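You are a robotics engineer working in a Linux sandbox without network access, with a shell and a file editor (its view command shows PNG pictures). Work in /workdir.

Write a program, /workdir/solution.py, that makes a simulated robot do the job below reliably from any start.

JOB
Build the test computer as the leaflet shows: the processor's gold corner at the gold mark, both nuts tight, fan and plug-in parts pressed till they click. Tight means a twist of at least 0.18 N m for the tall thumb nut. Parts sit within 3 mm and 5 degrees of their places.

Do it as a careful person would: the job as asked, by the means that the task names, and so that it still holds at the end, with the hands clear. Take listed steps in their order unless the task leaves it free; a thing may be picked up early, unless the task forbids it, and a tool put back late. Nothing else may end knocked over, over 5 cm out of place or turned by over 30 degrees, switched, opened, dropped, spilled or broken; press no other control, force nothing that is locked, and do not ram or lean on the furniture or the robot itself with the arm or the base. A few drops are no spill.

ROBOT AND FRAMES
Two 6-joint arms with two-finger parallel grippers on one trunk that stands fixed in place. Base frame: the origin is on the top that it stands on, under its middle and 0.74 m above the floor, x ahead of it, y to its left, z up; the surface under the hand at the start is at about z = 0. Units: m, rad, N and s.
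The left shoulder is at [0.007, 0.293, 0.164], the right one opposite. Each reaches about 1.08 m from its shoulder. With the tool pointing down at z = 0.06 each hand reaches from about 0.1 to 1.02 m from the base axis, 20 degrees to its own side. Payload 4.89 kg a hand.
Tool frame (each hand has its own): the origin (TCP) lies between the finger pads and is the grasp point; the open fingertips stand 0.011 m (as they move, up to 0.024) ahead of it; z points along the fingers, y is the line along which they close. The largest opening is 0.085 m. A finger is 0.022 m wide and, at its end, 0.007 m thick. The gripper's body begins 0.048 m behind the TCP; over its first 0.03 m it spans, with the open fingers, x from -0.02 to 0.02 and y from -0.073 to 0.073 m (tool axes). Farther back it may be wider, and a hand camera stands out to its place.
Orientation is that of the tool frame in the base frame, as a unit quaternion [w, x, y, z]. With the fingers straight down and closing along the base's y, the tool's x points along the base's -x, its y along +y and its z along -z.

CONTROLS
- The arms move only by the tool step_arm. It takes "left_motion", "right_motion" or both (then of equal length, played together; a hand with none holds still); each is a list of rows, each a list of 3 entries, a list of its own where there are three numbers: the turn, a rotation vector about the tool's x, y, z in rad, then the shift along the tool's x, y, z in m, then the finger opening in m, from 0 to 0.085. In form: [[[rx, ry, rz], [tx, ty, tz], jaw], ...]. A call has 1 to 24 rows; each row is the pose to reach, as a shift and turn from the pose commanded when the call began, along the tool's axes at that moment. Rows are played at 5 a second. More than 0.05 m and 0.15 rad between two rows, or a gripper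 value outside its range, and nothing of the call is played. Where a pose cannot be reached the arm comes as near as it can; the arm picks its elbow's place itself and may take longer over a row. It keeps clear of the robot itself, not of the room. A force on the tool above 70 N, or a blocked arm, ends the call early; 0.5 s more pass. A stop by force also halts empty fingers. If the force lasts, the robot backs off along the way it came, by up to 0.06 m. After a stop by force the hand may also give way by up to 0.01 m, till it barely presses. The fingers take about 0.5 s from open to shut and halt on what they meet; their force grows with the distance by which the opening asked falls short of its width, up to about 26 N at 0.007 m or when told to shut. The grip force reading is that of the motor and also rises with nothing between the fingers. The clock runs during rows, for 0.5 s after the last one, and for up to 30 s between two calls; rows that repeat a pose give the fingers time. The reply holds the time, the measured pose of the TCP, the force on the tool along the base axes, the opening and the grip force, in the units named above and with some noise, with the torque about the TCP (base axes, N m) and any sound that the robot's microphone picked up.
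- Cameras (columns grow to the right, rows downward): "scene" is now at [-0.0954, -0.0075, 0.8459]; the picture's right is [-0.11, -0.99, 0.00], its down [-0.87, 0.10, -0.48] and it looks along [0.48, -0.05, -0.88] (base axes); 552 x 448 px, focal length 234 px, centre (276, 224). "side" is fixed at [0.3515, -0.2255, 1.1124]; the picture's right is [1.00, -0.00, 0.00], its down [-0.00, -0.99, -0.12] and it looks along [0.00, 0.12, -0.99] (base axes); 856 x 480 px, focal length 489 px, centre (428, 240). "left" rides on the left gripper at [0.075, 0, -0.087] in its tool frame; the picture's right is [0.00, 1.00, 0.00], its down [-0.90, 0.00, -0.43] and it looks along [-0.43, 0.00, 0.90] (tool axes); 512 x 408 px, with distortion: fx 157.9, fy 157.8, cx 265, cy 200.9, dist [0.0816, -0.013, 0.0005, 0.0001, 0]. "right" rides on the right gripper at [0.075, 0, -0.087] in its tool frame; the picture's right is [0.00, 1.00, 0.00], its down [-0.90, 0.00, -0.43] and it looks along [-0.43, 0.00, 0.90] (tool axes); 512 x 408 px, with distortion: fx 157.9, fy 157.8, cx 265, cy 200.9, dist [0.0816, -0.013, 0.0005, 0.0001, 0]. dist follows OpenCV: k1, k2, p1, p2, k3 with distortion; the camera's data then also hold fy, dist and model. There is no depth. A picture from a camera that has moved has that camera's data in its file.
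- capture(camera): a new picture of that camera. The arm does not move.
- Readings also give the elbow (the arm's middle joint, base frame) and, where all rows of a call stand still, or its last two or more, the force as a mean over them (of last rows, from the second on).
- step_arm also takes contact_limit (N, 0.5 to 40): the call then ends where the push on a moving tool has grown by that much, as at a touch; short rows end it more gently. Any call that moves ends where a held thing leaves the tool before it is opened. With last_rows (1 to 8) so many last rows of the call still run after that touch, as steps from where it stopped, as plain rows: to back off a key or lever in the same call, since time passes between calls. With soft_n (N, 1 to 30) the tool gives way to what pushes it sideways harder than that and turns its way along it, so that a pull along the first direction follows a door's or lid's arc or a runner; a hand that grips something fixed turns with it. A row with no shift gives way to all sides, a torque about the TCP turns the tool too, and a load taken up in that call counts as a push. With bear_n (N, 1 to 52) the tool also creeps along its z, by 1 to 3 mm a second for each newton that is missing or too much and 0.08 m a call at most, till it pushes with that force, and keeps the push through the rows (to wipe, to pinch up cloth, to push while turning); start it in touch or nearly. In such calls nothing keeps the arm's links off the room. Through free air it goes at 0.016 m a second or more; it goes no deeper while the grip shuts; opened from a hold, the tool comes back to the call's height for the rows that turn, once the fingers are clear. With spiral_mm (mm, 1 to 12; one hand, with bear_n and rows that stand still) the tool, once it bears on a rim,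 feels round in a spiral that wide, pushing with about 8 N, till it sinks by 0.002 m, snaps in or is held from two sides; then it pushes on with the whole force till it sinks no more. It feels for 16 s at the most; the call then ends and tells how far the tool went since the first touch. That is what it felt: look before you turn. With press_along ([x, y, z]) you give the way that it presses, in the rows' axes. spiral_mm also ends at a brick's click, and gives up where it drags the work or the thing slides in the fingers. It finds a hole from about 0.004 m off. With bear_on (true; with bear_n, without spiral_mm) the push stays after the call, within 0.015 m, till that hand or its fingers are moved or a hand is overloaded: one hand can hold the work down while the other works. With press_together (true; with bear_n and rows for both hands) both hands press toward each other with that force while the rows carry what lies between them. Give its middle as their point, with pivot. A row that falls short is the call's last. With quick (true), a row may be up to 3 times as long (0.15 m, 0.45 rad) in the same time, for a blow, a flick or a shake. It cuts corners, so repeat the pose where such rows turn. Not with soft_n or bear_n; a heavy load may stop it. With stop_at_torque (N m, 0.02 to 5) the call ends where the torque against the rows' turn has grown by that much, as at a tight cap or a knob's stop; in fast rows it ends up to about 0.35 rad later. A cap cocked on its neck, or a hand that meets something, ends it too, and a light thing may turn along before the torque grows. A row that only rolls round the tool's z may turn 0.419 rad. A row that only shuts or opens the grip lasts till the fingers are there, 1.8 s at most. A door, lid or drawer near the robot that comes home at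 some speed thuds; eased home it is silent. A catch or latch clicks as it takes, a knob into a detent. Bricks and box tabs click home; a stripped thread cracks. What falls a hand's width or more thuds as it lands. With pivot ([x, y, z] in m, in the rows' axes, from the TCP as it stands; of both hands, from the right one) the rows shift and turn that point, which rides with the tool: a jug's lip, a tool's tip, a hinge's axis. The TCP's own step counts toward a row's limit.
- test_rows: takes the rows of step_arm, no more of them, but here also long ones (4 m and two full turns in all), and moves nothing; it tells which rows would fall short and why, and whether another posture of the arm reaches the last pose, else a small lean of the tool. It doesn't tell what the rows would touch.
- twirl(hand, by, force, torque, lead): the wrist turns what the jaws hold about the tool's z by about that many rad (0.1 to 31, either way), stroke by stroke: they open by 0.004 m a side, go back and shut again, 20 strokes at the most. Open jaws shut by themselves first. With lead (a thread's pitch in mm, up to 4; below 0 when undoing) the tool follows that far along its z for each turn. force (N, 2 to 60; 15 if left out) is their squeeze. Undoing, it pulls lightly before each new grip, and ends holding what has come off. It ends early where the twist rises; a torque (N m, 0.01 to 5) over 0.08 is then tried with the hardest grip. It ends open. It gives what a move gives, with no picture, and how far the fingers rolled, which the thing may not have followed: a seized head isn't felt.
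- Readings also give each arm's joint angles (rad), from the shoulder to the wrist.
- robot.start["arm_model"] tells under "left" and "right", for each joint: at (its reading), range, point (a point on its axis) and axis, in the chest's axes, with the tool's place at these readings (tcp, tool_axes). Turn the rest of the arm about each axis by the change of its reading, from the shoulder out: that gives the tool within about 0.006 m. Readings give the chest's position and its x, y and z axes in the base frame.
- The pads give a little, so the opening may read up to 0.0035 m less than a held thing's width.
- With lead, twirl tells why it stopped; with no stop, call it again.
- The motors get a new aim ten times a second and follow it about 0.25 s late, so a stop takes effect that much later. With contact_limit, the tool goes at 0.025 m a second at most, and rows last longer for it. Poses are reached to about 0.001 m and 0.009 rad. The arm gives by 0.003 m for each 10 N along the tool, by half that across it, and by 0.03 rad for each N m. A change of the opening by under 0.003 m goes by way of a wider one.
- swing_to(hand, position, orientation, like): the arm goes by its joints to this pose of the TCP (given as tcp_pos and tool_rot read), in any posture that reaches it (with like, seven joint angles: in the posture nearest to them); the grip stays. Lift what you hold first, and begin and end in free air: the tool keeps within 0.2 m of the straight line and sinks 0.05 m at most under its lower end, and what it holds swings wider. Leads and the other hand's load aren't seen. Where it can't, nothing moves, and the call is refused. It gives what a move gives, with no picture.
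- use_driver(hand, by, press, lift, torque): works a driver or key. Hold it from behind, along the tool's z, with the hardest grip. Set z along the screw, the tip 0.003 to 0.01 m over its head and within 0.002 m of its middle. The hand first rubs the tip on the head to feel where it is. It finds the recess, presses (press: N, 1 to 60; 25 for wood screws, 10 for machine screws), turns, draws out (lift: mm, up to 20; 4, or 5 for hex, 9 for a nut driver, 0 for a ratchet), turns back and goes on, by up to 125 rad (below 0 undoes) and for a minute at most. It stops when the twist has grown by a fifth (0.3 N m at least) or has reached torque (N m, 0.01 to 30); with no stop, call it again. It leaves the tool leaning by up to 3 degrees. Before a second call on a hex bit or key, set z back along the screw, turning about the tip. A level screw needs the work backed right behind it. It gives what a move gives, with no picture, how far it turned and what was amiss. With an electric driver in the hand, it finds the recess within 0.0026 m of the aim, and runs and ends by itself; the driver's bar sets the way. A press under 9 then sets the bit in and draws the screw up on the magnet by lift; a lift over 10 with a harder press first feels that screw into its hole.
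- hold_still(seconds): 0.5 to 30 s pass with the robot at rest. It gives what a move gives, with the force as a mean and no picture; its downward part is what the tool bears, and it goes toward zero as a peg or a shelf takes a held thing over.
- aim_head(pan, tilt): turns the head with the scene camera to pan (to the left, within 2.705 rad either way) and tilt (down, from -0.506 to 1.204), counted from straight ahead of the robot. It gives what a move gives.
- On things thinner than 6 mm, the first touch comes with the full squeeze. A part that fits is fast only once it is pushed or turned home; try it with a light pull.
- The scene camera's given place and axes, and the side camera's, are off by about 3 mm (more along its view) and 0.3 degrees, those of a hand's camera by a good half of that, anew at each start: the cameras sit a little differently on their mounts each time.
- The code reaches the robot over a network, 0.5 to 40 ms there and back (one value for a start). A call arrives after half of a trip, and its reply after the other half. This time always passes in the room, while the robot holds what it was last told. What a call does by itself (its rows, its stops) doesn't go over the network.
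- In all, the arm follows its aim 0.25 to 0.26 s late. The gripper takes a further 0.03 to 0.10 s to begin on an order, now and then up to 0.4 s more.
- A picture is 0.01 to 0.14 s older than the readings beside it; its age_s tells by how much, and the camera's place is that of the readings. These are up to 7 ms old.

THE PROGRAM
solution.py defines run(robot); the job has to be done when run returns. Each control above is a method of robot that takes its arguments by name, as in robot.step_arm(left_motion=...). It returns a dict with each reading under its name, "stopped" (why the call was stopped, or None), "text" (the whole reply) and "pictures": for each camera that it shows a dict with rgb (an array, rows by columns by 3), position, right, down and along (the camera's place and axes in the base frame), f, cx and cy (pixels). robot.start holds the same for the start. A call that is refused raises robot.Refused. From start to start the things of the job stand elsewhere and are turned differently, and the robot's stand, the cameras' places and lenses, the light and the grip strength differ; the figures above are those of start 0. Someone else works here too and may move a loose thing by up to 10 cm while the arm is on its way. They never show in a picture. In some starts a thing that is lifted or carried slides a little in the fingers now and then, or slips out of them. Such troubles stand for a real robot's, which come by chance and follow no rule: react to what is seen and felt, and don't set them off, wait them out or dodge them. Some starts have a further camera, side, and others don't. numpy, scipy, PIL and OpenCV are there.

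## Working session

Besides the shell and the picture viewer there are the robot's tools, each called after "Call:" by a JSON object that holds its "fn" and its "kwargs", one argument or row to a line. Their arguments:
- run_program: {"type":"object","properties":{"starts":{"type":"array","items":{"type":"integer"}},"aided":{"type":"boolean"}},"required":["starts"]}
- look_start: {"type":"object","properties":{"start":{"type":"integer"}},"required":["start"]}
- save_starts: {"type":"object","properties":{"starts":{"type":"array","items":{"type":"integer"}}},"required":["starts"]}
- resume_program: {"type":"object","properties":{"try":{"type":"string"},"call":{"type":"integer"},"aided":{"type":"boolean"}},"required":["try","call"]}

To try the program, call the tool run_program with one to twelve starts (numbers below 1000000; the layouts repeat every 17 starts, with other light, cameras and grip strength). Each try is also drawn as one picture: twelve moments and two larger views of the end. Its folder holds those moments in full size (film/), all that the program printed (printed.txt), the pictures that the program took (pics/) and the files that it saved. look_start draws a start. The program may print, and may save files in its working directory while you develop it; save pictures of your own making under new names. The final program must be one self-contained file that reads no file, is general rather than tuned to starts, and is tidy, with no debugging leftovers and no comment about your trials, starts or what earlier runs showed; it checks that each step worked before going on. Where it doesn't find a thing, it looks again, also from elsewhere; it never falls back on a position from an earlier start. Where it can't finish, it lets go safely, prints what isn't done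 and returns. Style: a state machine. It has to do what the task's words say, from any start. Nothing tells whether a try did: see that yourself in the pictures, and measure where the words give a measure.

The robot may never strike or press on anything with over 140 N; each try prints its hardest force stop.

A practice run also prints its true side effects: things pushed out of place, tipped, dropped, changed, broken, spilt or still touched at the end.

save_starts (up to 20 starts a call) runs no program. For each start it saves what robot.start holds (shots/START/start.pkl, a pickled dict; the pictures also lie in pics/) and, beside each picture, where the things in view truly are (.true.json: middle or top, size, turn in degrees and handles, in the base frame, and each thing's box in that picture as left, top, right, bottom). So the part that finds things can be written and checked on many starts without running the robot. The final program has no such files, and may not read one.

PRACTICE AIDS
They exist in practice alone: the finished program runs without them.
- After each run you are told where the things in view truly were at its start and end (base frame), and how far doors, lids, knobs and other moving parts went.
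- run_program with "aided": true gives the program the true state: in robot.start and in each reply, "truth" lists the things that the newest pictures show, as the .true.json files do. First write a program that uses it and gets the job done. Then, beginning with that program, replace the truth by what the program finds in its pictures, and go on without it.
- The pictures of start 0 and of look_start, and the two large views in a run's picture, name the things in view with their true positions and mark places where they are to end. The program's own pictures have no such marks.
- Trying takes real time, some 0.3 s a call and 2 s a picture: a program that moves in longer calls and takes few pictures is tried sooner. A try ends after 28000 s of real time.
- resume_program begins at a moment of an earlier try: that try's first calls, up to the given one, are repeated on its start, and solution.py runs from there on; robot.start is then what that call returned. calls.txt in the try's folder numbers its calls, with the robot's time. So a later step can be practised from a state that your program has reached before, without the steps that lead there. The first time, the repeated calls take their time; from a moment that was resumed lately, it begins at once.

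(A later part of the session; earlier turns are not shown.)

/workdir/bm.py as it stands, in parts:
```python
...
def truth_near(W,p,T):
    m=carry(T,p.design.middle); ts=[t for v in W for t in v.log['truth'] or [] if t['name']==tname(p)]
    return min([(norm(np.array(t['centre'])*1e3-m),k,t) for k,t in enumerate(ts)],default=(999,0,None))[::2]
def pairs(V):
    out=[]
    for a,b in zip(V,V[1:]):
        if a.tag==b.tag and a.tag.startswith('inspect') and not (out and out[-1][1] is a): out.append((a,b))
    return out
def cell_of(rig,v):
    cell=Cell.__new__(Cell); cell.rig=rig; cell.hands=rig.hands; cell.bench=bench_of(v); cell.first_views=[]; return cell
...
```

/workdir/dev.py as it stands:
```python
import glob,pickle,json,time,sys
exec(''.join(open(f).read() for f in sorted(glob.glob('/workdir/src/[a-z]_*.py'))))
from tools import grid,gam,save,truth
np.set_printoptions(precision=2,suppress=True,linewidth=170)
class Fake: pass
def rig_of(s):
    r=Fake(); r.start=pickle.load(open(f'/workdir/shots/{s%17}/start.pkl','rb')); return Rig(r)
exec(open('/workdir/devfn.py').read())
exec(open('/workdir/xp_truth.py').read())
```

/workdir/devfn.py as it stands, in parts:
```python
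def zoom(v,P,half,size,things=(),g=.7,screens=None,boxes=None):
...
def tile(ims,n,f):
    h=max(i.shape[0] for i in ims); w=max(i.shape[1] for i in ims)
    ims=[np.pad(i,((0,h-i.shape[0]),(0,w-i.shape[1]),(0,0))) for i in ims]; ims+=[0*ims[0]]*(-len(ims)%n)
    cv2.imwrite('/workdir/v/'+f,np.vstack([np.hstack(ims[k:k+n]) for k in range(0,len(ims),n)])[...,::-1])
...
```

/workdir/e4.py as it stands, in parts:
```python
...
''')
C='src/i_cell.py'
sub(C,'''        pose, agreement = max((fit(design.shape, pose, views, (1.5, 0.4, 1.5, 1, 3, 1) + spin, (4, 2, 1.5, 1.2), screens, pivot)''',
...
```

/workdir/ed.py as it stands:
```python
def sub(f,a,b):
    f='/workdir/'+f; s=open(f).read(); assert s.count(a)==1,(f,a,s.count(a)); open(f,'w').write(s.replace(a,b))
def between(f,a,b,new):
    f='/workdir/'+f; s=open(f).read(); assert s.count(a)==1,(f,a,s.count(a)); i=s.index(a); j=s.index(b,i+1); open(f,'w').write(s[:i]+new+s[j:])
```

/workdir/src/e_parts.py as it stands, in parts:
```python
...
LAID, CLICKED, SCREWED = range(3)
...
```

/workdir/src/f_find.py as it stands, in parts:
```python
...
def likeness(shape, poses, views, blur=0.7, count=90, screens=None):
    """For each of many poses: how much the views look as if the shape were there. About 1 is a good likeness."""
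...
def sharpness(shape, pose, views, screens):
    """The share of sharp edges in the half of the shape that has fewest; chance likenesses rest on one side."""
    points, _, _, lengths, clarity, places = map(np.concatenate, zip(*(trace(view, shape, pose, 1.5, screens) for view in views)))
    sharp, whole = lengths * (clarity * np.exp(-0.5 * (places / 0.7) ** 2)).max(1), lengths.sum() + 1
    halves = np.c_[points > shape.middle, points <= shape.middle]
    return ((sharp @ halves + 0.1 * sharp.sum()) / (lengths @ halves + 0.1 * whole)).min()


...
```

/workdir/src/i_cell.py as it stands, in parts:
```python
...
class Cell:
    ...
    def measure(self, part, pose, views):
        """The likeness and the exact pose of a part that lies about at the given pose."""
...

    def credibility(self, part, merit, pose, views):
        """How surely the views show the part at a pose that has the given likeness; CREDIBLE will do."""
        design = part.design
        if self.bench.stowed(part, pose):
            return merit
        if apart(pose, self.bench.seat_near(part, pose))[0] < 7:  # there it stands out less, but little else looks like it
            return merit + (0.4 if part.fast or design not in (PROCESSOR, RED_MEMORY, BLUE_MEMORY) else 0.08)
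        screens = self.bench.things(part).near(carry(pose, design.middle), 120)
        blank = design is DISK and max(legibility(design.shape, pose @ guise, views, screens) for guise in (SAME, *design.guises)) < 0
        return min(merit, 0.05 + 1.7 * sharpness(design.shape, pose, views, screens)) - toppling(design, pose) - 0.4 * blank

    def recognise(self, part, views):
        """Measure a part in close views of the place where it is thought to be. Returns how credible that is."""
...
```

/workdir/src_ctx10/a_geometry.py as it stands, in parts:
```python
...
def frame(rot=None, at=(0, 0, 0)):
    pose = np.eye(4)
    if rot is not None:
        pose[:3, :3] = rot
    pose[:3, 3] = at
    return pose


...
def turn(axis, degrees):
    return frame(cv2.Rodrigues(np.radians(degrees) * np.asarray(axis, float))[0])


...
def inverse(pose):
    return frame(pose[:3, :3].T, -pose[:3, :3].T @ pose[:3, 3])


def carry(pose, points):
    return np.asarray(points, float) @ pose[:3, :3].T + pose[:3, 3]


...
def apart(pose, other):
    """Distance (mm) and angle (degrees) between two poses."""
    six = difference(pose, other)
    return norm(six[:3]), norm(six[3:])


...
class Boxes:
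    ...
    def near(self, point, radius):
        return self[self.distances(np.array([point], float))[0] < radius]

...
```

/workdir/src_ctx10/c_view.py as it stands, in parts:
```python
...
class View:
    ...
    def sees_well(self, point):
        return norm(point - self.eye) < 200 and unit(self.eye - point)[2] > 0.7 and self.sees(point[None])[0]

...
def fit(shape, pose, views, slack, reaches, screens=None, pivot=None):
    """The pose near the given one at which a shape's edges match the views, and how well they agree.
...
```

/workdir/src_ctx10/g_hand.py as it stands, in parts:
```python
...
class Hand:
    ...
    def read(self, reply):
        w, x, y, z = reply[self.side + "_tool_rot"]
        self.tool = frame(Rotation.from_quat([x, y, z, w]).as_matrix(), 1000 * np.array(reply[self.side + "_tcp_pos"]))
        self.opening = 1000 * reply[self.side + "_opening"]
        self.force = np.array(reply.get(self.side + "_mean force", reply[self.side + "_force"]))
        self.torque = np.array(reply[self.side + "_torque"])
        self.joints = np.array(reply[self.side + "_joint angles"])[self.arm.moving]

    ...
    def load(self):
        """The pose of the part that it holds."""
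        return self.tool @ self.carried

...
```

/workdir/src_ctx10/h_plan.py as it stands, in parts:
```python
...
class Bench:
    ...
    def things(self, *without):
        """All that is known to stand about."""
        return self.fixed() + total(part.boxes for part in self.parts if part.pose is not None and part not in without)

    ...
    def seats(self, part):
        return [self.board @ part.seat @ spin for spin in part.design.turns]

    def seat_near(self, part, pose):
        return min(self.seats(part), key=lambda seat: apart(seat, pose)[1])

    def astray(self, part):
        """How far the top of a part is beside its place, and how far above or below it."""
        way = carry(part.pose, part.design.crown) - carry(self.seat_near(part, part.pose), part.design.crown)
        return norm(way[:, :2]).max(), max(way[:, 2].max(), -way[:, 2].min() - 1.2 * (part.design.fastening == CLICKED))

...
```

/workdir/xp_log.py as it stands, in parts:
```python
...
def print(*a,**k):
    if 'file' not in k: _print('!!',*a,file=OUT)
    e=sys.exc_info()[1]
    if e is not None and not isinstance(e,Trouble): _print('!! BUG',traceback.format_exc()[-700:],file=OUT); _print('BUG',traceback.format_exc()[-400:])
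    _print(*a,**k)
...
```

```bash
cd /workdir; export OMP_NUM_THREADS=1 OPENBLAS_NUM_THREADS=1; W=150 M=1 sh lg.sh 019_start8 "^review" | head -70; cat > z9.py <<'E'
exec(open('/workdir/bm.py').read().split("if __name__")[0])
V,rig,d=load('019_start8'); ims=[]
for W in pairs(V):
    if W[0].log['n'] in (784,792):
        cell=cell_of(rig,W[0]); p=cell.bench.parts[7]; T=cell.bench.seats(p)[0]; c=cell.recognise(p,list(W))
        print(c,cell.measure(p,T,list(W))[0],cell.measure(p,p.pose,list(W))[0])
        for v in W: ims+=[zoom(v,p.middle,70,330,[(p.design.shape,p.pose)]),zoom(v,p.middle,70,330,[(p.design.shape,T)])]
tile(ims,4,'a.png')
E
python3 z9.py
```

```text
review #760 t1278
 measure memory module 1 0.91 [0 0 0.5 0 0 0.1] [0.90, 0.90] tilt 0 e-t[0.1 -0.1 -0.2] y-90 t0
 measure memory module 1 0.91 [-0.2 0.6 0 0.9 0 -0.1] [0.90, 0.90] tilt 0 e-t[0.1 -0.1 -0.2] y-90 t0
 measure memory module 2 0.66 [0.1 -1.1 0.9 0 0 0.2] [0.61, 0.67] tilt 0 e-t[0.3 -0.1 0.2] y-90 t2
 measure memory module 2 0.97 [1.1 0.7 -0.5 0.9 0.5 0.3] [0.17, 1.15] tilt 17 e-t[-2.8 3.9 2.6] y-90 t2
 measure memory module 3 0.85 [0.2 0.1 0.8 -1.5 -0.1 0.1] [0.35, 0.82] tilt 2 e-t[0.3 0.5 0.1] y-90 t1
 measure memory module 3 0.84 [-1.1 -4.7 -0.7 -8 -0.3 0] [0.34, 0.82] tilt 1 e-t[0.4 0.5 0.1] y-90 t1
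 measure memory module 4 0.83 [0.3 -0.5 0.2 -2 -0.1 -0] [0.40, 0.84] tilt 0 e-t[0.2 -0.6 0.2] y-90 t2
 measure memory module 4 0.83 [-0.7 0.9 0.3 1.7 1.5 -0.3] [0.40, 0.84] tilt 0 e-t[0.2 -0.6 0.2] y-90 t2
 measure network card 0.49 [-0.2 0 0.3 -0.1 0.2 -0.3] [0.52, 0.35] tilt 0 e-t[0 0.1 -0.3] y-90 t0
 measure network card 0.46 [-1.2 -1.7 0.9 -2.1 0.6 -0.7] [0.46, 0.41] tilt 7 e-t[-3.9 0.3 -1.6] y-90 t0
 measure buzzer 1.00 [0 -0.5 1.1 0 -0.1 -0.4] [1.03, 0.96] tilt 0 e-t[0.6 -0.1 0.1] y90 t1
 measure buzzer 1.01 [-0.2 0 0.3 -0.5 0.3 -0.3] [1.00, 0.99] tilt 0 e-t[0.6 -0.1 0.1] y90 t1
 measure disk drive 0.78 [-0.2 -0.2 -1.2 0 0 -0.3] [0.32, 0.82] tilt 0 e-t[0.1 -0.1 -1.3] y-90 t0
 measure disk drive 0.71 [1.8 6.5 1.7 3.6 -0.9 0] [0.30, 0.77] tilt 0 e-t[0 0.4 1.5] y-90 t0
inspect memory module 2 #779 t1302
 measure memory module 2 0.51 [1.5 -0.3 -1.1 -1.4 3.9 1] [0.58, 0.35] tilt 15 e-t[-0.2 4 1.6] y-90 t2
 measure memory module 2 0.53 [0.3 2.4 -0.3 4.2 0.8 0.1] [0.58, 0.32] tilt 26 e-t[-2.1 4.7 7.2] y-90 t2
 measure memory module 2 0.70 [-0.2 0 -0.6 0.2 3.2 0.9] [0.98, 0.03] tilt 21
 measure memory module 2 0.55 [0.3 4.7 -0.1 8.4 0.1 0] [0.51, 0.58] tilt 0 e-t[0.3 -0.2 0.5] y-90 t2
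 measure memory module 2 0.63 [-0.3 -0.1 -3.8 2.1 0 0.3] [0.56, 0.69] tilt 2 e-t[0.2 0.4 0.4] y-90 t2
judge memory module 2 #786 t1311
 r w6 o12 c27.3+7.7 tip[43 0 34] z[-0.3 0 -0.9] y[0 1 0] -> r w6 o16 c27.3+6.1 tip[43 0 34] z[-0.3 0 -0.9] y[0 1 0]
 measure memory module 2 0.53 [-1.3 -2.9 -1.8 -6.3 4.4 1.8] [0.58, 0.35, 0.53] tilt 15
!! memory module 2: it is no longer as it was
recover memory module 2 #790 t1324
inspect memory module 2 #790 t1324
 measure memory module 2 0.37 [-0.9 -2.2 -1.9 -5.1 5.1 1.8] [0.45, 0.23] tilt 16
 measure memory module 2 0.34 [-0.6 -11.1 -3.5 -20.6 0.2 0.1] [0.29, 0.38] tilt 0 e-t[-13.8 -0.4 0.7] y-90 t2
 measure memory module 2 0.50 [-1.2 -12.8 -0.4 -21.4 3.4 0.7] [0.44, 0.55] tilt 0 e-t[2.8 -0.3 0.7] y-90 t2
 measure memory module 2 0.59 [0 -0.1 -3.6 2.5 0 0.2] [0.52, 0.65] tilt 3 e-t[0.5 0.4 0.7] y-90 t2
judge memory module 2 #794 t1330
 astray 1.7 1.5
thumb memory module 2 #794 t1330
 #795 r [330.5 -14.7 112.4] F [-0.7 -0.2 0.2] o0.1
 #796 r [330.7 -15.1 86.7] F [0.3 -0.2 0.3] o0.1
 #797 r [330.4 -15.6 80.3] F [0 -0.9 0.7] o0.1 ["TOUCH
 #798 r [330.4 -15.2 80.2] F [-0.8 -0.2 4.6] {b5} o0.1
 #799 r [330.7 -14.3 80.1] F [-3.2 0 5.3] o0.1
 LEAN #800 thumb memory module 2 {1: 0, 2: 0, 3: 1, 4: 2}
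 #800 r [330.9 -14 79.7] F [-4.2 -0.3 17.2] {b20} o0.1
 #801 r [330.9 -14.5 79.8] F [-2 0.7 7.6] {b5} o0.1
 #802 r [331.3 -14.1 132.1] F [0.5 0.3 0.2] o0.1
 #803 r [331.3 -14.1 132] F [0.1 0.2 -0] o85.4
check memory module 2 #803 t1346
 measure memory module 2 0.57 [0 -3.5 0.7 -5.8 0 0.2] [0.63] tilt 6 e-t[0.2 -2.4 -0.1] y-90 t1
 measure memory module 2 0.58 [0.4 -1.8 1.4 -1.8 0 0.2] [0.64] tilt 6 e-t[0 -1.8 -1.2] y-90 t1
review #804 t1346
 measure memory module 1 0.91 [0.2 0 0 0 0 0.1] [0.87, 0.91] tilt 0 e-t[0.3 0 -0.2] y-90 t0
 measure memory module 1 0.91 [0.3 0.1 -0.2 0.1 0.5 -0.2] [0.87, 0.91] tilt 0 e-t[0.3 0 -0.2] y-90 t0
 measure memory module 2 0.60 [0.2 1.5 0.6 3.5 -0.2 0.3] [0.61, 0.51] tilt 3 e-t[0.2 0.5 -0.2] y-90 t1
 measure memory module 2 0.60 [0 1.3 0.3 2.7 0 -0.1] [0.61, 0.51] tilt 3 e-t[0.2 0.5 -0.2] y-90 t1
 measure memory module 3 0.82 [0 0.8 -0.2 1.5 0.2 0.1] [0.34, 0.80] tilt 0 e-t[0.3 0.9 -0.1] y-90 t1
 measure memory module 3 0.82 [2.5 -4.6 -0.7 -7.8 -0.3 0] [0.33, 0.79] tilt 0 e-t[0.3 0.9 -0.1] y-90 t1
 measure memory module 4 0.98 [0.3 -0.1 -0.2 0 0 0.1] [0.38, 1.02] tilt 0 e-t[0.4 -0.7 -0] y-90 t2
 measure memory module 4 0.98 [0.6 0.2 0.1 0.5 0.3 0] [0.38, 1.02] tilt 0 e-t[0.4 -0.7 -0] y-90 t2
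 measure network card 0.50 [0.1 0 -0.2 -0.1 -0.2 -0] [0.48, 0.41] tilt 0 e-t[0.1 0 -0.5] y-90 t0
 measure network card 0.49 [4.2 -1.1 0.9 -1.3 -4.7 -0.2] [0.48, 0.41] tilt 0 e-t[0.1 0 -0.5] y-90 t0
 measure buzzer 0.99 [0.1 0 0.5 -0.4 -0.1 0.2] [0.95, 1.00] tilt 1 e-t[0.7 0 0.7] y90 t1
 measure buzzer 1.02 [-0.4 0.3 0.5 0.4 1.1 0.1] [1.02, 1.00] tilt 1 e-t[0.8 0 0.7] y90 t1
 measure disk drive 0.86 [0.5 1 1.9 0 0 0.6] [0.53, 0.78] tilt 0 e-t[0.8 0.5 0.6] y-90 t0
 measure disk drive 0.86 [-1.1 6.1 1.4 3.3 0.9 -0.2] [0.51, 0.84] tilt 0 e-t[0.8 0.3 1.2] y-90 t0
inspect buzzer #825 t1373
 measure buzzer 0.97 [0.3 -0.4 -0.1 0.9 -0.3 0.1] [0.97, 0.91] tilt 1 e-t[1 -0.7 0.5] y90 t1
 measure buzzer 0.97 [0.3 0.1 0.4 0 -0.7 0.1] [0.98, 0.89] tilt 1 e-t[1 -0.6 0.5] y90 t1
 measure buzzer 0.84 [0.1 0.3 0.4 -0.5 -0.2 0.2] [0.91, 0.75] tilt 180 e-t[0.9 -0.7 8.1] y90 t1
 measure buzzer 0.98 [0.5 -0.7 -3.4 0.5 -0.4 0.1] [1.04, 0.89] tilt 1 e-t[1 -0.6 0.6] y90 t1
judge buzzer #831 t1378
 astray 0.9 1.5
review #831 t1378
0.5986007893792962 0.6615667321880342 0.6011027382876303
0.7051274409090961 0.6214092451125848 0.6259390764085508
```

View /workdir/v/a.png

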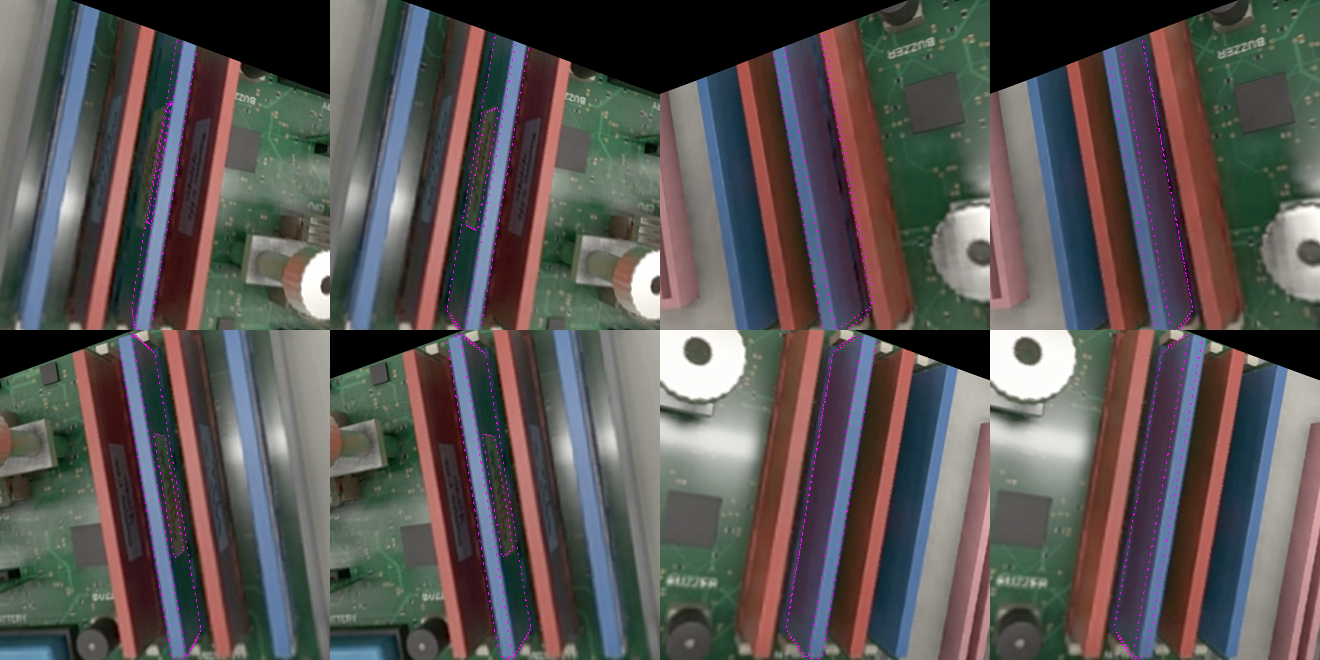

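```bash
cd /workdir; export OMP_NUM_THREADS=1 OPENBLAS_NUM_THREADS=1; for f in runs/01[2-9]*/detail.txt; do awk -v f=$f '/^[a-z]/{s=$0} /pop|thud|crack/{print substr(f,6,12), substr(s,1,28), substr($0,index($0,"heard"),70)}' $f; done | head -40
cat > /tmp/e.py <<'E'
exec(open('/workdir/ed.py').read())
sub('src/i_cell.py','''    def credibility(''','''    def measure_fast(self, part, views):
        """The pose of a part that has clicked into its socket, where it can only lean; None if it is not seen there."""
        shape, seat = part.design.shape, self.bench.seat_near(part, part.pose)
        screens = self.bench.things(part).near(seat[:3, 3], 150)
        starts = [seat] + [self.bench.board @ part.seat @ turn(axis, angle) @ inverse(self.bench.board @ part.seat) @ seat
                           for axis, leans in zip((Y, X), part.design.leans) for angle in (-6, 6) if leans]
        slack = (0.5, 0.5, 0.6, *np.where(part.design.leans[1::-1], 3, 0.7), 0.5)
        found = [fit(shape, start, views, slack, (3, 2, 1.5, 1.2), screens, frame(None, seat[:3, 3])) for start in starts]
        pose = max(found, key=lambda pair: pair[1] + 0.04 * (pair is found[0]))[0]
        return pose, likeness(shape, pose[None], views, screens=screens)[0], sharpness(shape, pose, views, screens)

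    def credibility(''')
E
python3 /tmp/e.py; cat > bf.py <<'E'
exec(open('/workdir/bm.py').read().split("if __name__")[0])
for run in sys.argv[1:]:
    V,rig,d=load(run); G=[]
    for v in V:
        if v.tag.split()[0] in('check','review'):
            if G and G[-1][-1].tag==v.tag and len(G[-1])<2 and v.log['n']-G[-1][-1].log['n']<5: G[-1].append(v)
            else: G.append([v])
    for W in G:
        cell=cell_of(rig,W[0]); B=cell.bench; rv=W[0].tag.startswith('review')
        for i,p in enumerate(B.parts):
            if p.design.fastening!=CLICKED: continue
            own=W[0].tag=='check '+p.name; seat=B.seats(p)[0]; m=carry(seat,p.design.middle)
            nxt=not rv and i>0 and W[0].tag=='check '+B.parts[i-1].name and 'memory' in p.name and i>6
            if own or nxt or rv and all(v.sees_well(m+p.design.size*Z/2) for v in W):
                old=p.pose; p.pose=seat; T,lk,sh=cell.measure_fast(p,W); p.pose=T; a=B.astray(p); p.pose=old; dist,t=truth_near(W,p,seat)
                print(p.name[:4],'EMPTY' if dist>9 else 'rev' if rv else 'chk',run[:3]+run[9:],W[0].log['n'],len(W),'lk %.2f sh %.2f'%(lk,sh),'astray %.1f %.1f'%a,'tilt %.1f'%apart(T,seat)[1],'true',t and t['tilt'],flush=True)
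E
(timeout 570 python3 bf.py 019_start3 018_start2 018_start13 012_start0 017_start6 > /tmp/o1 2>&1 & timeout 570 python3 bf.py 019_start8 018_start6 018_start10 017_start10 > /tmp/o2 2>&1; wait); cat /tmp/o1 /tmp/o2 | sort | awk '{k=$1" "$2; if(k!=p) printf "\n%s: ",k; p=k; printf "[%s %s %s %s/%s] ",$7,$9,$11,$14,$16}' | sed 's/0\././g'
```

```text
012_start0/d hand_over memory module 1 #3 heard: thud', 'stopped in row 11 (right hand): the held thing left the
012_start13/ carry_over fan #249 t555 rea heard: thud', 'stopped in row 11 (left hand): the held thing left the 
013_start10/ release disk drive #423 t677 heard: pop']
018_start2/d hand_over buzzer #351 t595 r heard: thud', 'stopped in row 16 (right hand): the held thing left the
019_start3/d release disk drive #634 t111 heard: pop', "stopped in row 2 (left hand): the force on the tool chan

buzz chk: [1.04 .76 1.9 3.2/4] [.71 .52 .9 2.2/4] [.94 .61 .7 1.0/2] [1.05 .84 .2 .3/2] 
buzz rev: [1.11 .69 1.5 3.9/4] [.91 .64 .7 2.5/4] [1.00 .65 1.4 4.3/4] [.99 .63 1.2 3.8/4] [1.03 .68 1.7 4.3/4] [1.02 .61 .9 2.8/4] [.90 .78 .3 1.7/2] [.91 .78 .5 1.9/2] [.93 .76 .8 1.9/2] [.98 .62 .6 .5/1] [.98 .59 .5 .5/1] [.92 .74 .5 1.0/1] [.96 .60 .4 .3/1] 
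disk chk: [1.18 .68 .7 .3/0] [.81 .59 .7 .4/0] [.97 .75 .9 .2/0] [.87 .46 .3 .2/0] [.94 .72 .6 .2/0] 
disk rev: [.77 .57 .3 .5/0] [.78 .44 .5 .3/0] [.89 .49 .8 .5/0] [.88 .46 1.0 .7/0] [.84 .45 .8 .6/0] [.85 .46 .9 .7/0] [.87 .43 .6 .5/0] [.85 .51 .9 .4/0] [.69 .44 .5 .3/0] 
fan chk: [1.13 .75 .5 .3/0] [1.04 .70 1.0 .3/0] [1.04 .74 1.2 .4/0] 
memo EMPTY: [.09 .41 5.3 11.7/0] [.14 .42 3.3 5.5/3] [.12 .41 5.1 7.7/3] [.23 .30 1.5 2.3/1] [.22 .66 4.6 7.1/0] [.16 .39 2.3 3.6/0] [.29 .33 1.1 1.6/1] [.15 .57 4.5 6.3/0] [.29 .44 2.1 2.0/0] [.24 .55 3.4 5.6/0] [.23 .34 3.0 4.7/0] [.24 .67 1.7 1.1/0] [.01 .43 6.9 12.7/0] [.10 .35 3.6 5.9/3] [.07 .50 1.1 .3/1] [-.01 .44 6.4 1.5/2] [.61 .61 6.8 1.6/1] [.36 .77 4.6 6.6/1] [.57 .71 6.3 9.8/0] [.28 .33 4.0 6.6/0] [.01 .37 4.8 6.9/0] [.32 .37 3.5 6.1/0] [.21 .48 1.9 3.3/0] [.14 .38 2.2 3.4/1] [-.01 .41 6.8 1.8/3] [.27 .42 5.1 7.4/1] [.21 .31 2.8 3.1/1] [.17 .31 2.6 2.4/2] [.27 .32 2.9 4.7/1] [.17 .73 3.5 4.5/1] 
memo chk: [.97 .68 .3 1.5/0] [.88 .65 1.1 .7/3] [.89 .82 1.1 1.1/3] [.69 .71 1.3 1.9/3] [.66 .67 1.8 1.5/3] [.89 .82 .1 .8/1] [.93 .82 .2 .4/0] [.74 .84 .7 1.0/2] [1.00 .66 .5 .8/0] [.68 .72 1.0 2.0/1] [.97 .78 .4 .5/0] [.81 .77 .8 .3/1] [.86 .33 .4 .8/0] [.97 .55 .2 .3/0] [.87 .77 .8 .6/0] [.91 .82 .2 .4/0] [.75 .81 .4 .9/1] [.54 .79 .3 .6/0] [1.00 .81 1.5 1.5/3] [.65 .77 .3 1.2/1] [.89 .51 .7 .5/1] [.61 .58 1.7 2.0/2] [.74 .47 .9 2.7/1] [.82 .67 .5 .7/1] [1.03 .60 .2 .6/0] [.55 .68 .6 1.2/2] [1.04 .60 .3 .1/0] [.78 .58 .3 .6/0] [.85 .73 .6 2.1/0] [.86 .50 1.3 1.9/4] [.77 .83 .4 .5/1] [.94 .47 .4 .2/0] [.94 .54 .2 .1/1] [.65 .62 1.8 2.4/3] [.99 .79 .4 .7/1] [.67 .66 .4 2.0/0] [.73 .48 6.0 8.1/1] [.88 .75 1.0 1.4/0] [.88 .52 .3 .9/1] [.74 .79 1.2 .9/2] [.69 .47 1.8 2.9/1] [.97 .85 .9 1.3/1] [.73 .78 1.6 1.3/2] [.46 .56 1.0 1.6/1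] [.68 .69 .9 1.5/1] 
memo rev: [.65 .50 .5 .3/0] [.77 .78 .6 .7/0] [.83 .82 .5 .7/1] [.87 .51 .5 .2/0] [.72 .56 1.0 .9/0] [.89 .85 .9 .2/1] [.90 .62 .7 .7/0] [.92 .75 1.1 .9/0] [.71 .66 1.1 .6/0] [.91 .62 .8 .7/0] [.91 .79 1.2 .8/0] [.93 .84 .8 .4/1] [.51 .55 .2 1.2/2] [.79 .64 1.2 .4/0] [.90 .90 1.4 .9/0] [.99 .78 1.3 .7/1] [.56 .61 .2 1.6/2] [.80 .62 1.0 .5/0] [.88 .91 1.1 .8/0] [.99 .82 1.0 .9/1] [.55 .58 1.6 2.0/2] [.82 .62 .5 .3/0] [.90 .86 .6 .5/0] [.98 .80 1.0 .4/1] [.68 .40 1.1 1.8/2] [.85 .84 .7 1.6/2] [.88 .61 1.3 1.6/1] [.93 .44 .4 .7/0] [.67 .42 .3 .7/1] [.89 .87 .3 1.4/2] [.92 .61 1.6 1.4/1] [.93 .46 .7 .7/0] [.67 .44 .8 1.4/1] [.73 .77 1.0 1.8/2] [.83 .61 1.1 1.6/1] [.87 .57 .4 .3/0] 
netw chk: [.57 .61 1.0 .3/0] [.47 .57 .5 .6/0] [.51 .66 .6 .6/0] [.47 .64 .3 .4/1] [.53 .56 .4 .2/0] [.33 .66 .1 .3/0] [.44 .68 .4 .4/0] 
netw rev: [.42 .58 .2 .2/0] [.45 .55 .3 .2/0] [.46 .54 .3 .3/0] [.49 .68 .6 .3/0] [.50 .67 .4 .2/0] [.52 .67 .7 .4/1] [.53 .54 .4 .4/0] [.51 .54 .3 .3/0] [.50 .55 .7 .4/0] 
```

```bash
cd /workdir; for r in 019_start3 019_start8; do n=$(grep -n "^insert disk" runs/$r/detail.txt | head -1 | cut -d: -f1); sed -n "$n,/^review/p" runs/$r/detail.txt | sed 's/  */ /g' | cut -c1-200 | head -50; done
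```

```text
insert disk drive #620 t1095 real1053
 #621 l t1097 [-0.1 1.7 29.3 0. 0.1 0. ] e-t[ 0.2 -0.2 -0.8] y-90 t0 F [ 0.4 0.6 -1.6] o11.9 
 #622 l t1098 [ 0.1 0.9 29.6 0. 0.1 0.3] e-t[ 0.4 -0. -0.5] y-90 t0 F [ 0.4 0.1 -1.2] o11.9 
 #623 l t1100 [ 0.7 1.1 28.6 0.1 0.1 -0.2] e-t[ 0.1 0.1 -0.5] y-91 t0 F [-0.2 0.2 -1.2] o11.9 
 #624 l t1101 [ 0.9 1.2 28.7 0.1 -0.1 -0.1] e-t[ 0.2 0.2 -0.4] y-90 t0 F [ 0.8 0. -1.9] o11.9 
 #625 l t1102 [ 0.7 1.3 29. 0.1 0.1 -0.1] e-t[ 0.1 0.3 -0.1] y-90 t0 F [-1.3 -0.4 -1.5] o11.9 
 #626 l t1104 [-1. -1.5 27.7 -0.2 0.1 0. ] e-t[ 0.3 -0.2 -0.4] y-90 t0 F [-0.3 -0.1 -0.9] o11.9 
 #627 l t1105 [ 0.3 -1.4 27.9 -0.2 0.1 0. ] e-t[ 0.6 -0.1 -0.2] y-90 t0 F [-0.7 0. -1.6] o11.9 
 #628 l t1106 [-0.3 -1.1 26.8 -0.1 -0.2 -0.1] e-t[ 0.9 0.1 -0.3] y-91 t0 F [ 0.5 0.4 -0.9] o11.9 
 #629 l t1108 [-0.3 -1.1 27.5 -0.1 -0.2 -0.1] e-t[ 0.9 0.1 -0.6] y-91 t0 F [-0.8 -0.1 -1.1] o11.9 
 #630 l t1109 [-0.4 -1.2 26.8 -0.1 -0.2 -0.1] e-t[ 0.8 -0. -0.3] y-91 t0 F [-1. -0.1 -1.2] o11.9 
 #631 l t1110 [ 0.5 -0.8 26.9 -0.1 -0.1 -0.1] e-t[ 0.8 0.4 -0.2] y-91 t0 F [-0.4 0. -1.8] o11.9 
 #632 l t1112 [ 0.3 0.4 22.9 0.1 -0.1 -0.1] e-t[ 0.6 0.4 -0.2] y-90 t0 F [-0.3 1.9 -0.1] o11.9 ["stopped in row 5 (left hand): the force on the tool changed by as much as was asked; the commanded pose
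 #633 l t1113 [ 0.6 -0.1 20.2 0.4 -0.2 -0.1] e-t[ 0.8 -0.3 -0.9] y-90 t1 F [-0.1 2.4 -0.3] {'bear_n': 5} o11.9 
 #634 l t1117 [ 0.8 0.1 -0. -0.4 -0.1 0. ] e-t[ 1. -0.4 -0.1] y-90 t0 F [-0. 3.2 1.3] {'bear_n': 10, 'spiral_mm': 3} o11.9 ['the left tool went since the first touch: [0.0002, 0.0015, -0.0008]', 'hear
push_home disk drive #634 t1117 real1070
release disk drive #634 t1117 real1070
 #635 l t1118 [ 0.8 0.2 -0. -0.3 -0.1 0.2] e-t[ 1. -0.4 -0.1] y-90 t0 F [0.4 4.5 0.9] o11.9 
 #636 l t1119 [ 0.6 0.1 -0.2 -0.3 -0.1 0. ] e-t[ 0.8 -0.5 -0.3] y-90 t0 F [-0.7 0.2 -0.9] o11.9 ['heard: pop', "stopped in row 2 (left hand): the force on the tool changed by as much as was asked; the
 #637 l t1120 [ 0.6 0.1 -0.2 -0.3 -0.1 0. ] e-t[ 0.8 -0.5 -0.3] y-90 t0 F [ 0. -0.1 -0.2] o28.3 
 #638 l t1121 [358. 31.9 165.4] F [-0.5 0.3 -1.2] o28.3 
check disk drive #638 t1121 real1073
 board [0.04, 0.37, 0.02] [-0.5, -0.2, -0.05]
 measure disk drive 0.99 [ 0.2 0.4 0.4 -0. -0. 0.2] ['0.63', '0.61'] tilt 0 e-t[ 0.5 -0. 0.4] y-90 t0
 measure disk drive 0.98 [ 0.9 -1.9 -0.3 -1. -0.5 -0.7] ['0.63', '0.60'] tilt 0 e-t[ 0.5 -0. 0.4] y-90 t0
inspect disk drive #640 t1121 real1076
 measure disk drive 0.82 [-0.2 0. -0.7 -0. -0. -0.4] ['0.89', '0.29'] tilt 0 e-t[ 0.1 -0.8 -0.7] y-90 t0
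 measure disk drive 0.81 [ 4.2 -7.3 -0.8 -4. -2.5 0.4] ['0.89', '0.28'] tilt 0 e-t[ 0.1 -0.8 -0.7] y-90 t0
 measure disk drive 0.57 [-0.3 -0.3 0.6 -0.3 0.3 0.6] ['0.28', '0.86'] tilt 21 
 measure disk drive 0.77 [-0.4 0.3 -3.6 -0. -0. -0.2] ['0.84', '0.26'] tilt 0 e-t[-0.1 -0.1 1.3] y-90 t0
judge disk drive #648 t1130 real1084
 astray 0.6 -0.5
thumb disk drive #648 t1130 real1084
 #649 l t1134 [358.2 31.8 172.3] F [ 0.3 1. -0.3] o0.0 
 #650 l t1135 [358.6 30.5 147.1] F [0.4 0.1 0.4] o0.0 
 #651 l t1137 [357.8 30.8 148. ] F [-0.6 0.5 0.3] o0.0 
 #652 l t1138 [358. 31.1 144.2] F [ 0.5 -0.6 0.4] o0.0 ['heard: snap', "stopped in row 4 (left hand): the force on the tool changed by as much as was asked; the commanded pose now lies on the row's li
 #653 l t1139 [358. 31.1 144.2] F [-0.5 0.9 4.7] {'bear_n': 5} o0.0 
 #654 l t1140 [358. 31.1 144.2] F [-1.4 1.2 4.6] o0.0 
 #655 l t1141 [358. 31. 144.2] F [-0.3 1.1 5.4] o0.0 
 #656 l t1142 [358. 31.2 144.2] F [-0.8 -1.9 4.5] o0.0 
 #657 l t1143 [358. 31.2 144.1] F [-3.8 0.4 17.9] {'bear_n': 20} o0.0 
 #658 l t1144 [358. 31.2 144.2] F [-2. -2.1 7.4] {'bear_n': 5} o0.0 
 #659 l t1146 [358.2 32.2 196.4] F [-0.4 0.2 0.3] o0.0 
 #660 l t1147 [358.2 32.1 196.8] F [-0.1 -0. 0.1] o84.9 
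check disk drive #660 t1147 real1097
 board [-0.15, -0.44, 0.07] [-0.65, -0.64, 0.02]
 measure disk drive 0.85 [ 0.2 0.4 0.5 -0. -0. -0.7] ['0.62'] tilt 0 e-t[ 0.3 -0.5 0.4] y-90 t0
 measure disk drive 0.86 [-4.5 1.7 0.2 1.1 2.6 -0.2] ['0.62'] tilt 0 e-t[ 0.3 -0.5 0.2] y-90 t0
next_part disk drive #661 t1147 real1098
insert disk drive #747 t1260 real1180
 #748 l t1262 [-0.8 0.7 27.8 -0.1 0.1 -0.1] e-t[ 0.6 0.3 -0.3] y-90 t0 F [-0.6 -0.6 -1.7] o11.8 
 #749 l t1264 [-1. 0.6 29. 0.3 -0.1 0.1] e-t[ 0.3 0.8 -0.1] y-90 t0 F [-0.1 -0.4 -0.8] o11.8 
 #750 l t1265 [-0.9 0.6 26.7 -0.1 -0.1 -0.1] e-t[ 0.4 0.2 -0.4] y-90 t0 F [-0.1 -0.3 -1.4] o11.8 
 #751 l t1266 [ 0.4 1.4 27.9 0.3 -0.1 0.1] e-t[ 0.7 -0.4 -0.2] y-90 t0 F [ 0.1 0.2 -1.3] o11.8 
 #752 l t1268 [ 0. 1.5 27.9 0.3 0.1 -0.1] e-t[ 0.4 -0.3 -0.2] y-90 t0 F [ 0. 0.4 -2.1] o11.8 
 #753 l t1269 [ 0.3 0.1 27.4 -0.1 -0.1 -0.1] e-t[ 0.6 -0.3 -0.7] y-90 t0 F [ 0.1 0.3 -1.8] o11.8 
 #754 l t1273 [ 0. 0.3 0.8 -0.2 0.3 -0.1] e-t[ 0.6 -0. -0.3] y-90 t0 F [-0.7 0.3 0.4] o11.8 ["stopped in row 16 (left hand): the force on the tool changed by as much as was asked; the commanded pose n
 #755 l t1274 [ 0. 0.5 0.1 -0.1 0.3 -0.1] e-t[0.6 0.1 0. ] y-90 t0 F [-0.5 0.3 1.7] {'bear_n': 5} o11.8 ['heard: snap']
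push_home disk drive #755 t1274 real1190
release disk drive #755 t1274 real1190
 #756 l t1275 [ 0. 0.5 0.1 -0.1 0.3 -0.1] e-t[0.6 0.1 0. ] y-90 t0 F [ 1. 1.2 -0.6] o11.8 ["stopped in row 2 (left hand): the force on the tool changed by as much as was asked; the commanded pose now 
 #757 l t1276 [ 0. 0.5 0. -0.1 0.3 -0.1] e-t[ 0.6 0.1 -0.1] y-90 t0 F [ 0.2 -0.1 0.3] o28.3 
 #758 l t1278 [356.3 183.1 166.6] F [0.4 0.4 0.2] o28.3 
check disk drive #758 t1278 real1193
 board [-0.22, 0.11, 0.02] [-0.79, -0.23, -0.08]
 measure disk drive 0.97 [ 0.4 0.4 0.6 -0. 0. -0.2] ['0.68', '0.55'] tilt 0 e-t[0.4 0. 0.5] y-90 t0
 measure disk drive 0.97 [ 1.1 -2.4 -0.1 -1.4 -0.5 -0.6] ['0.68', '0.55'] tilt 0 e-t[0.4 0. 0.5] y-90 t0
next_part disk drive #760 t1278 real1195
review #760 t1278 real1195
```

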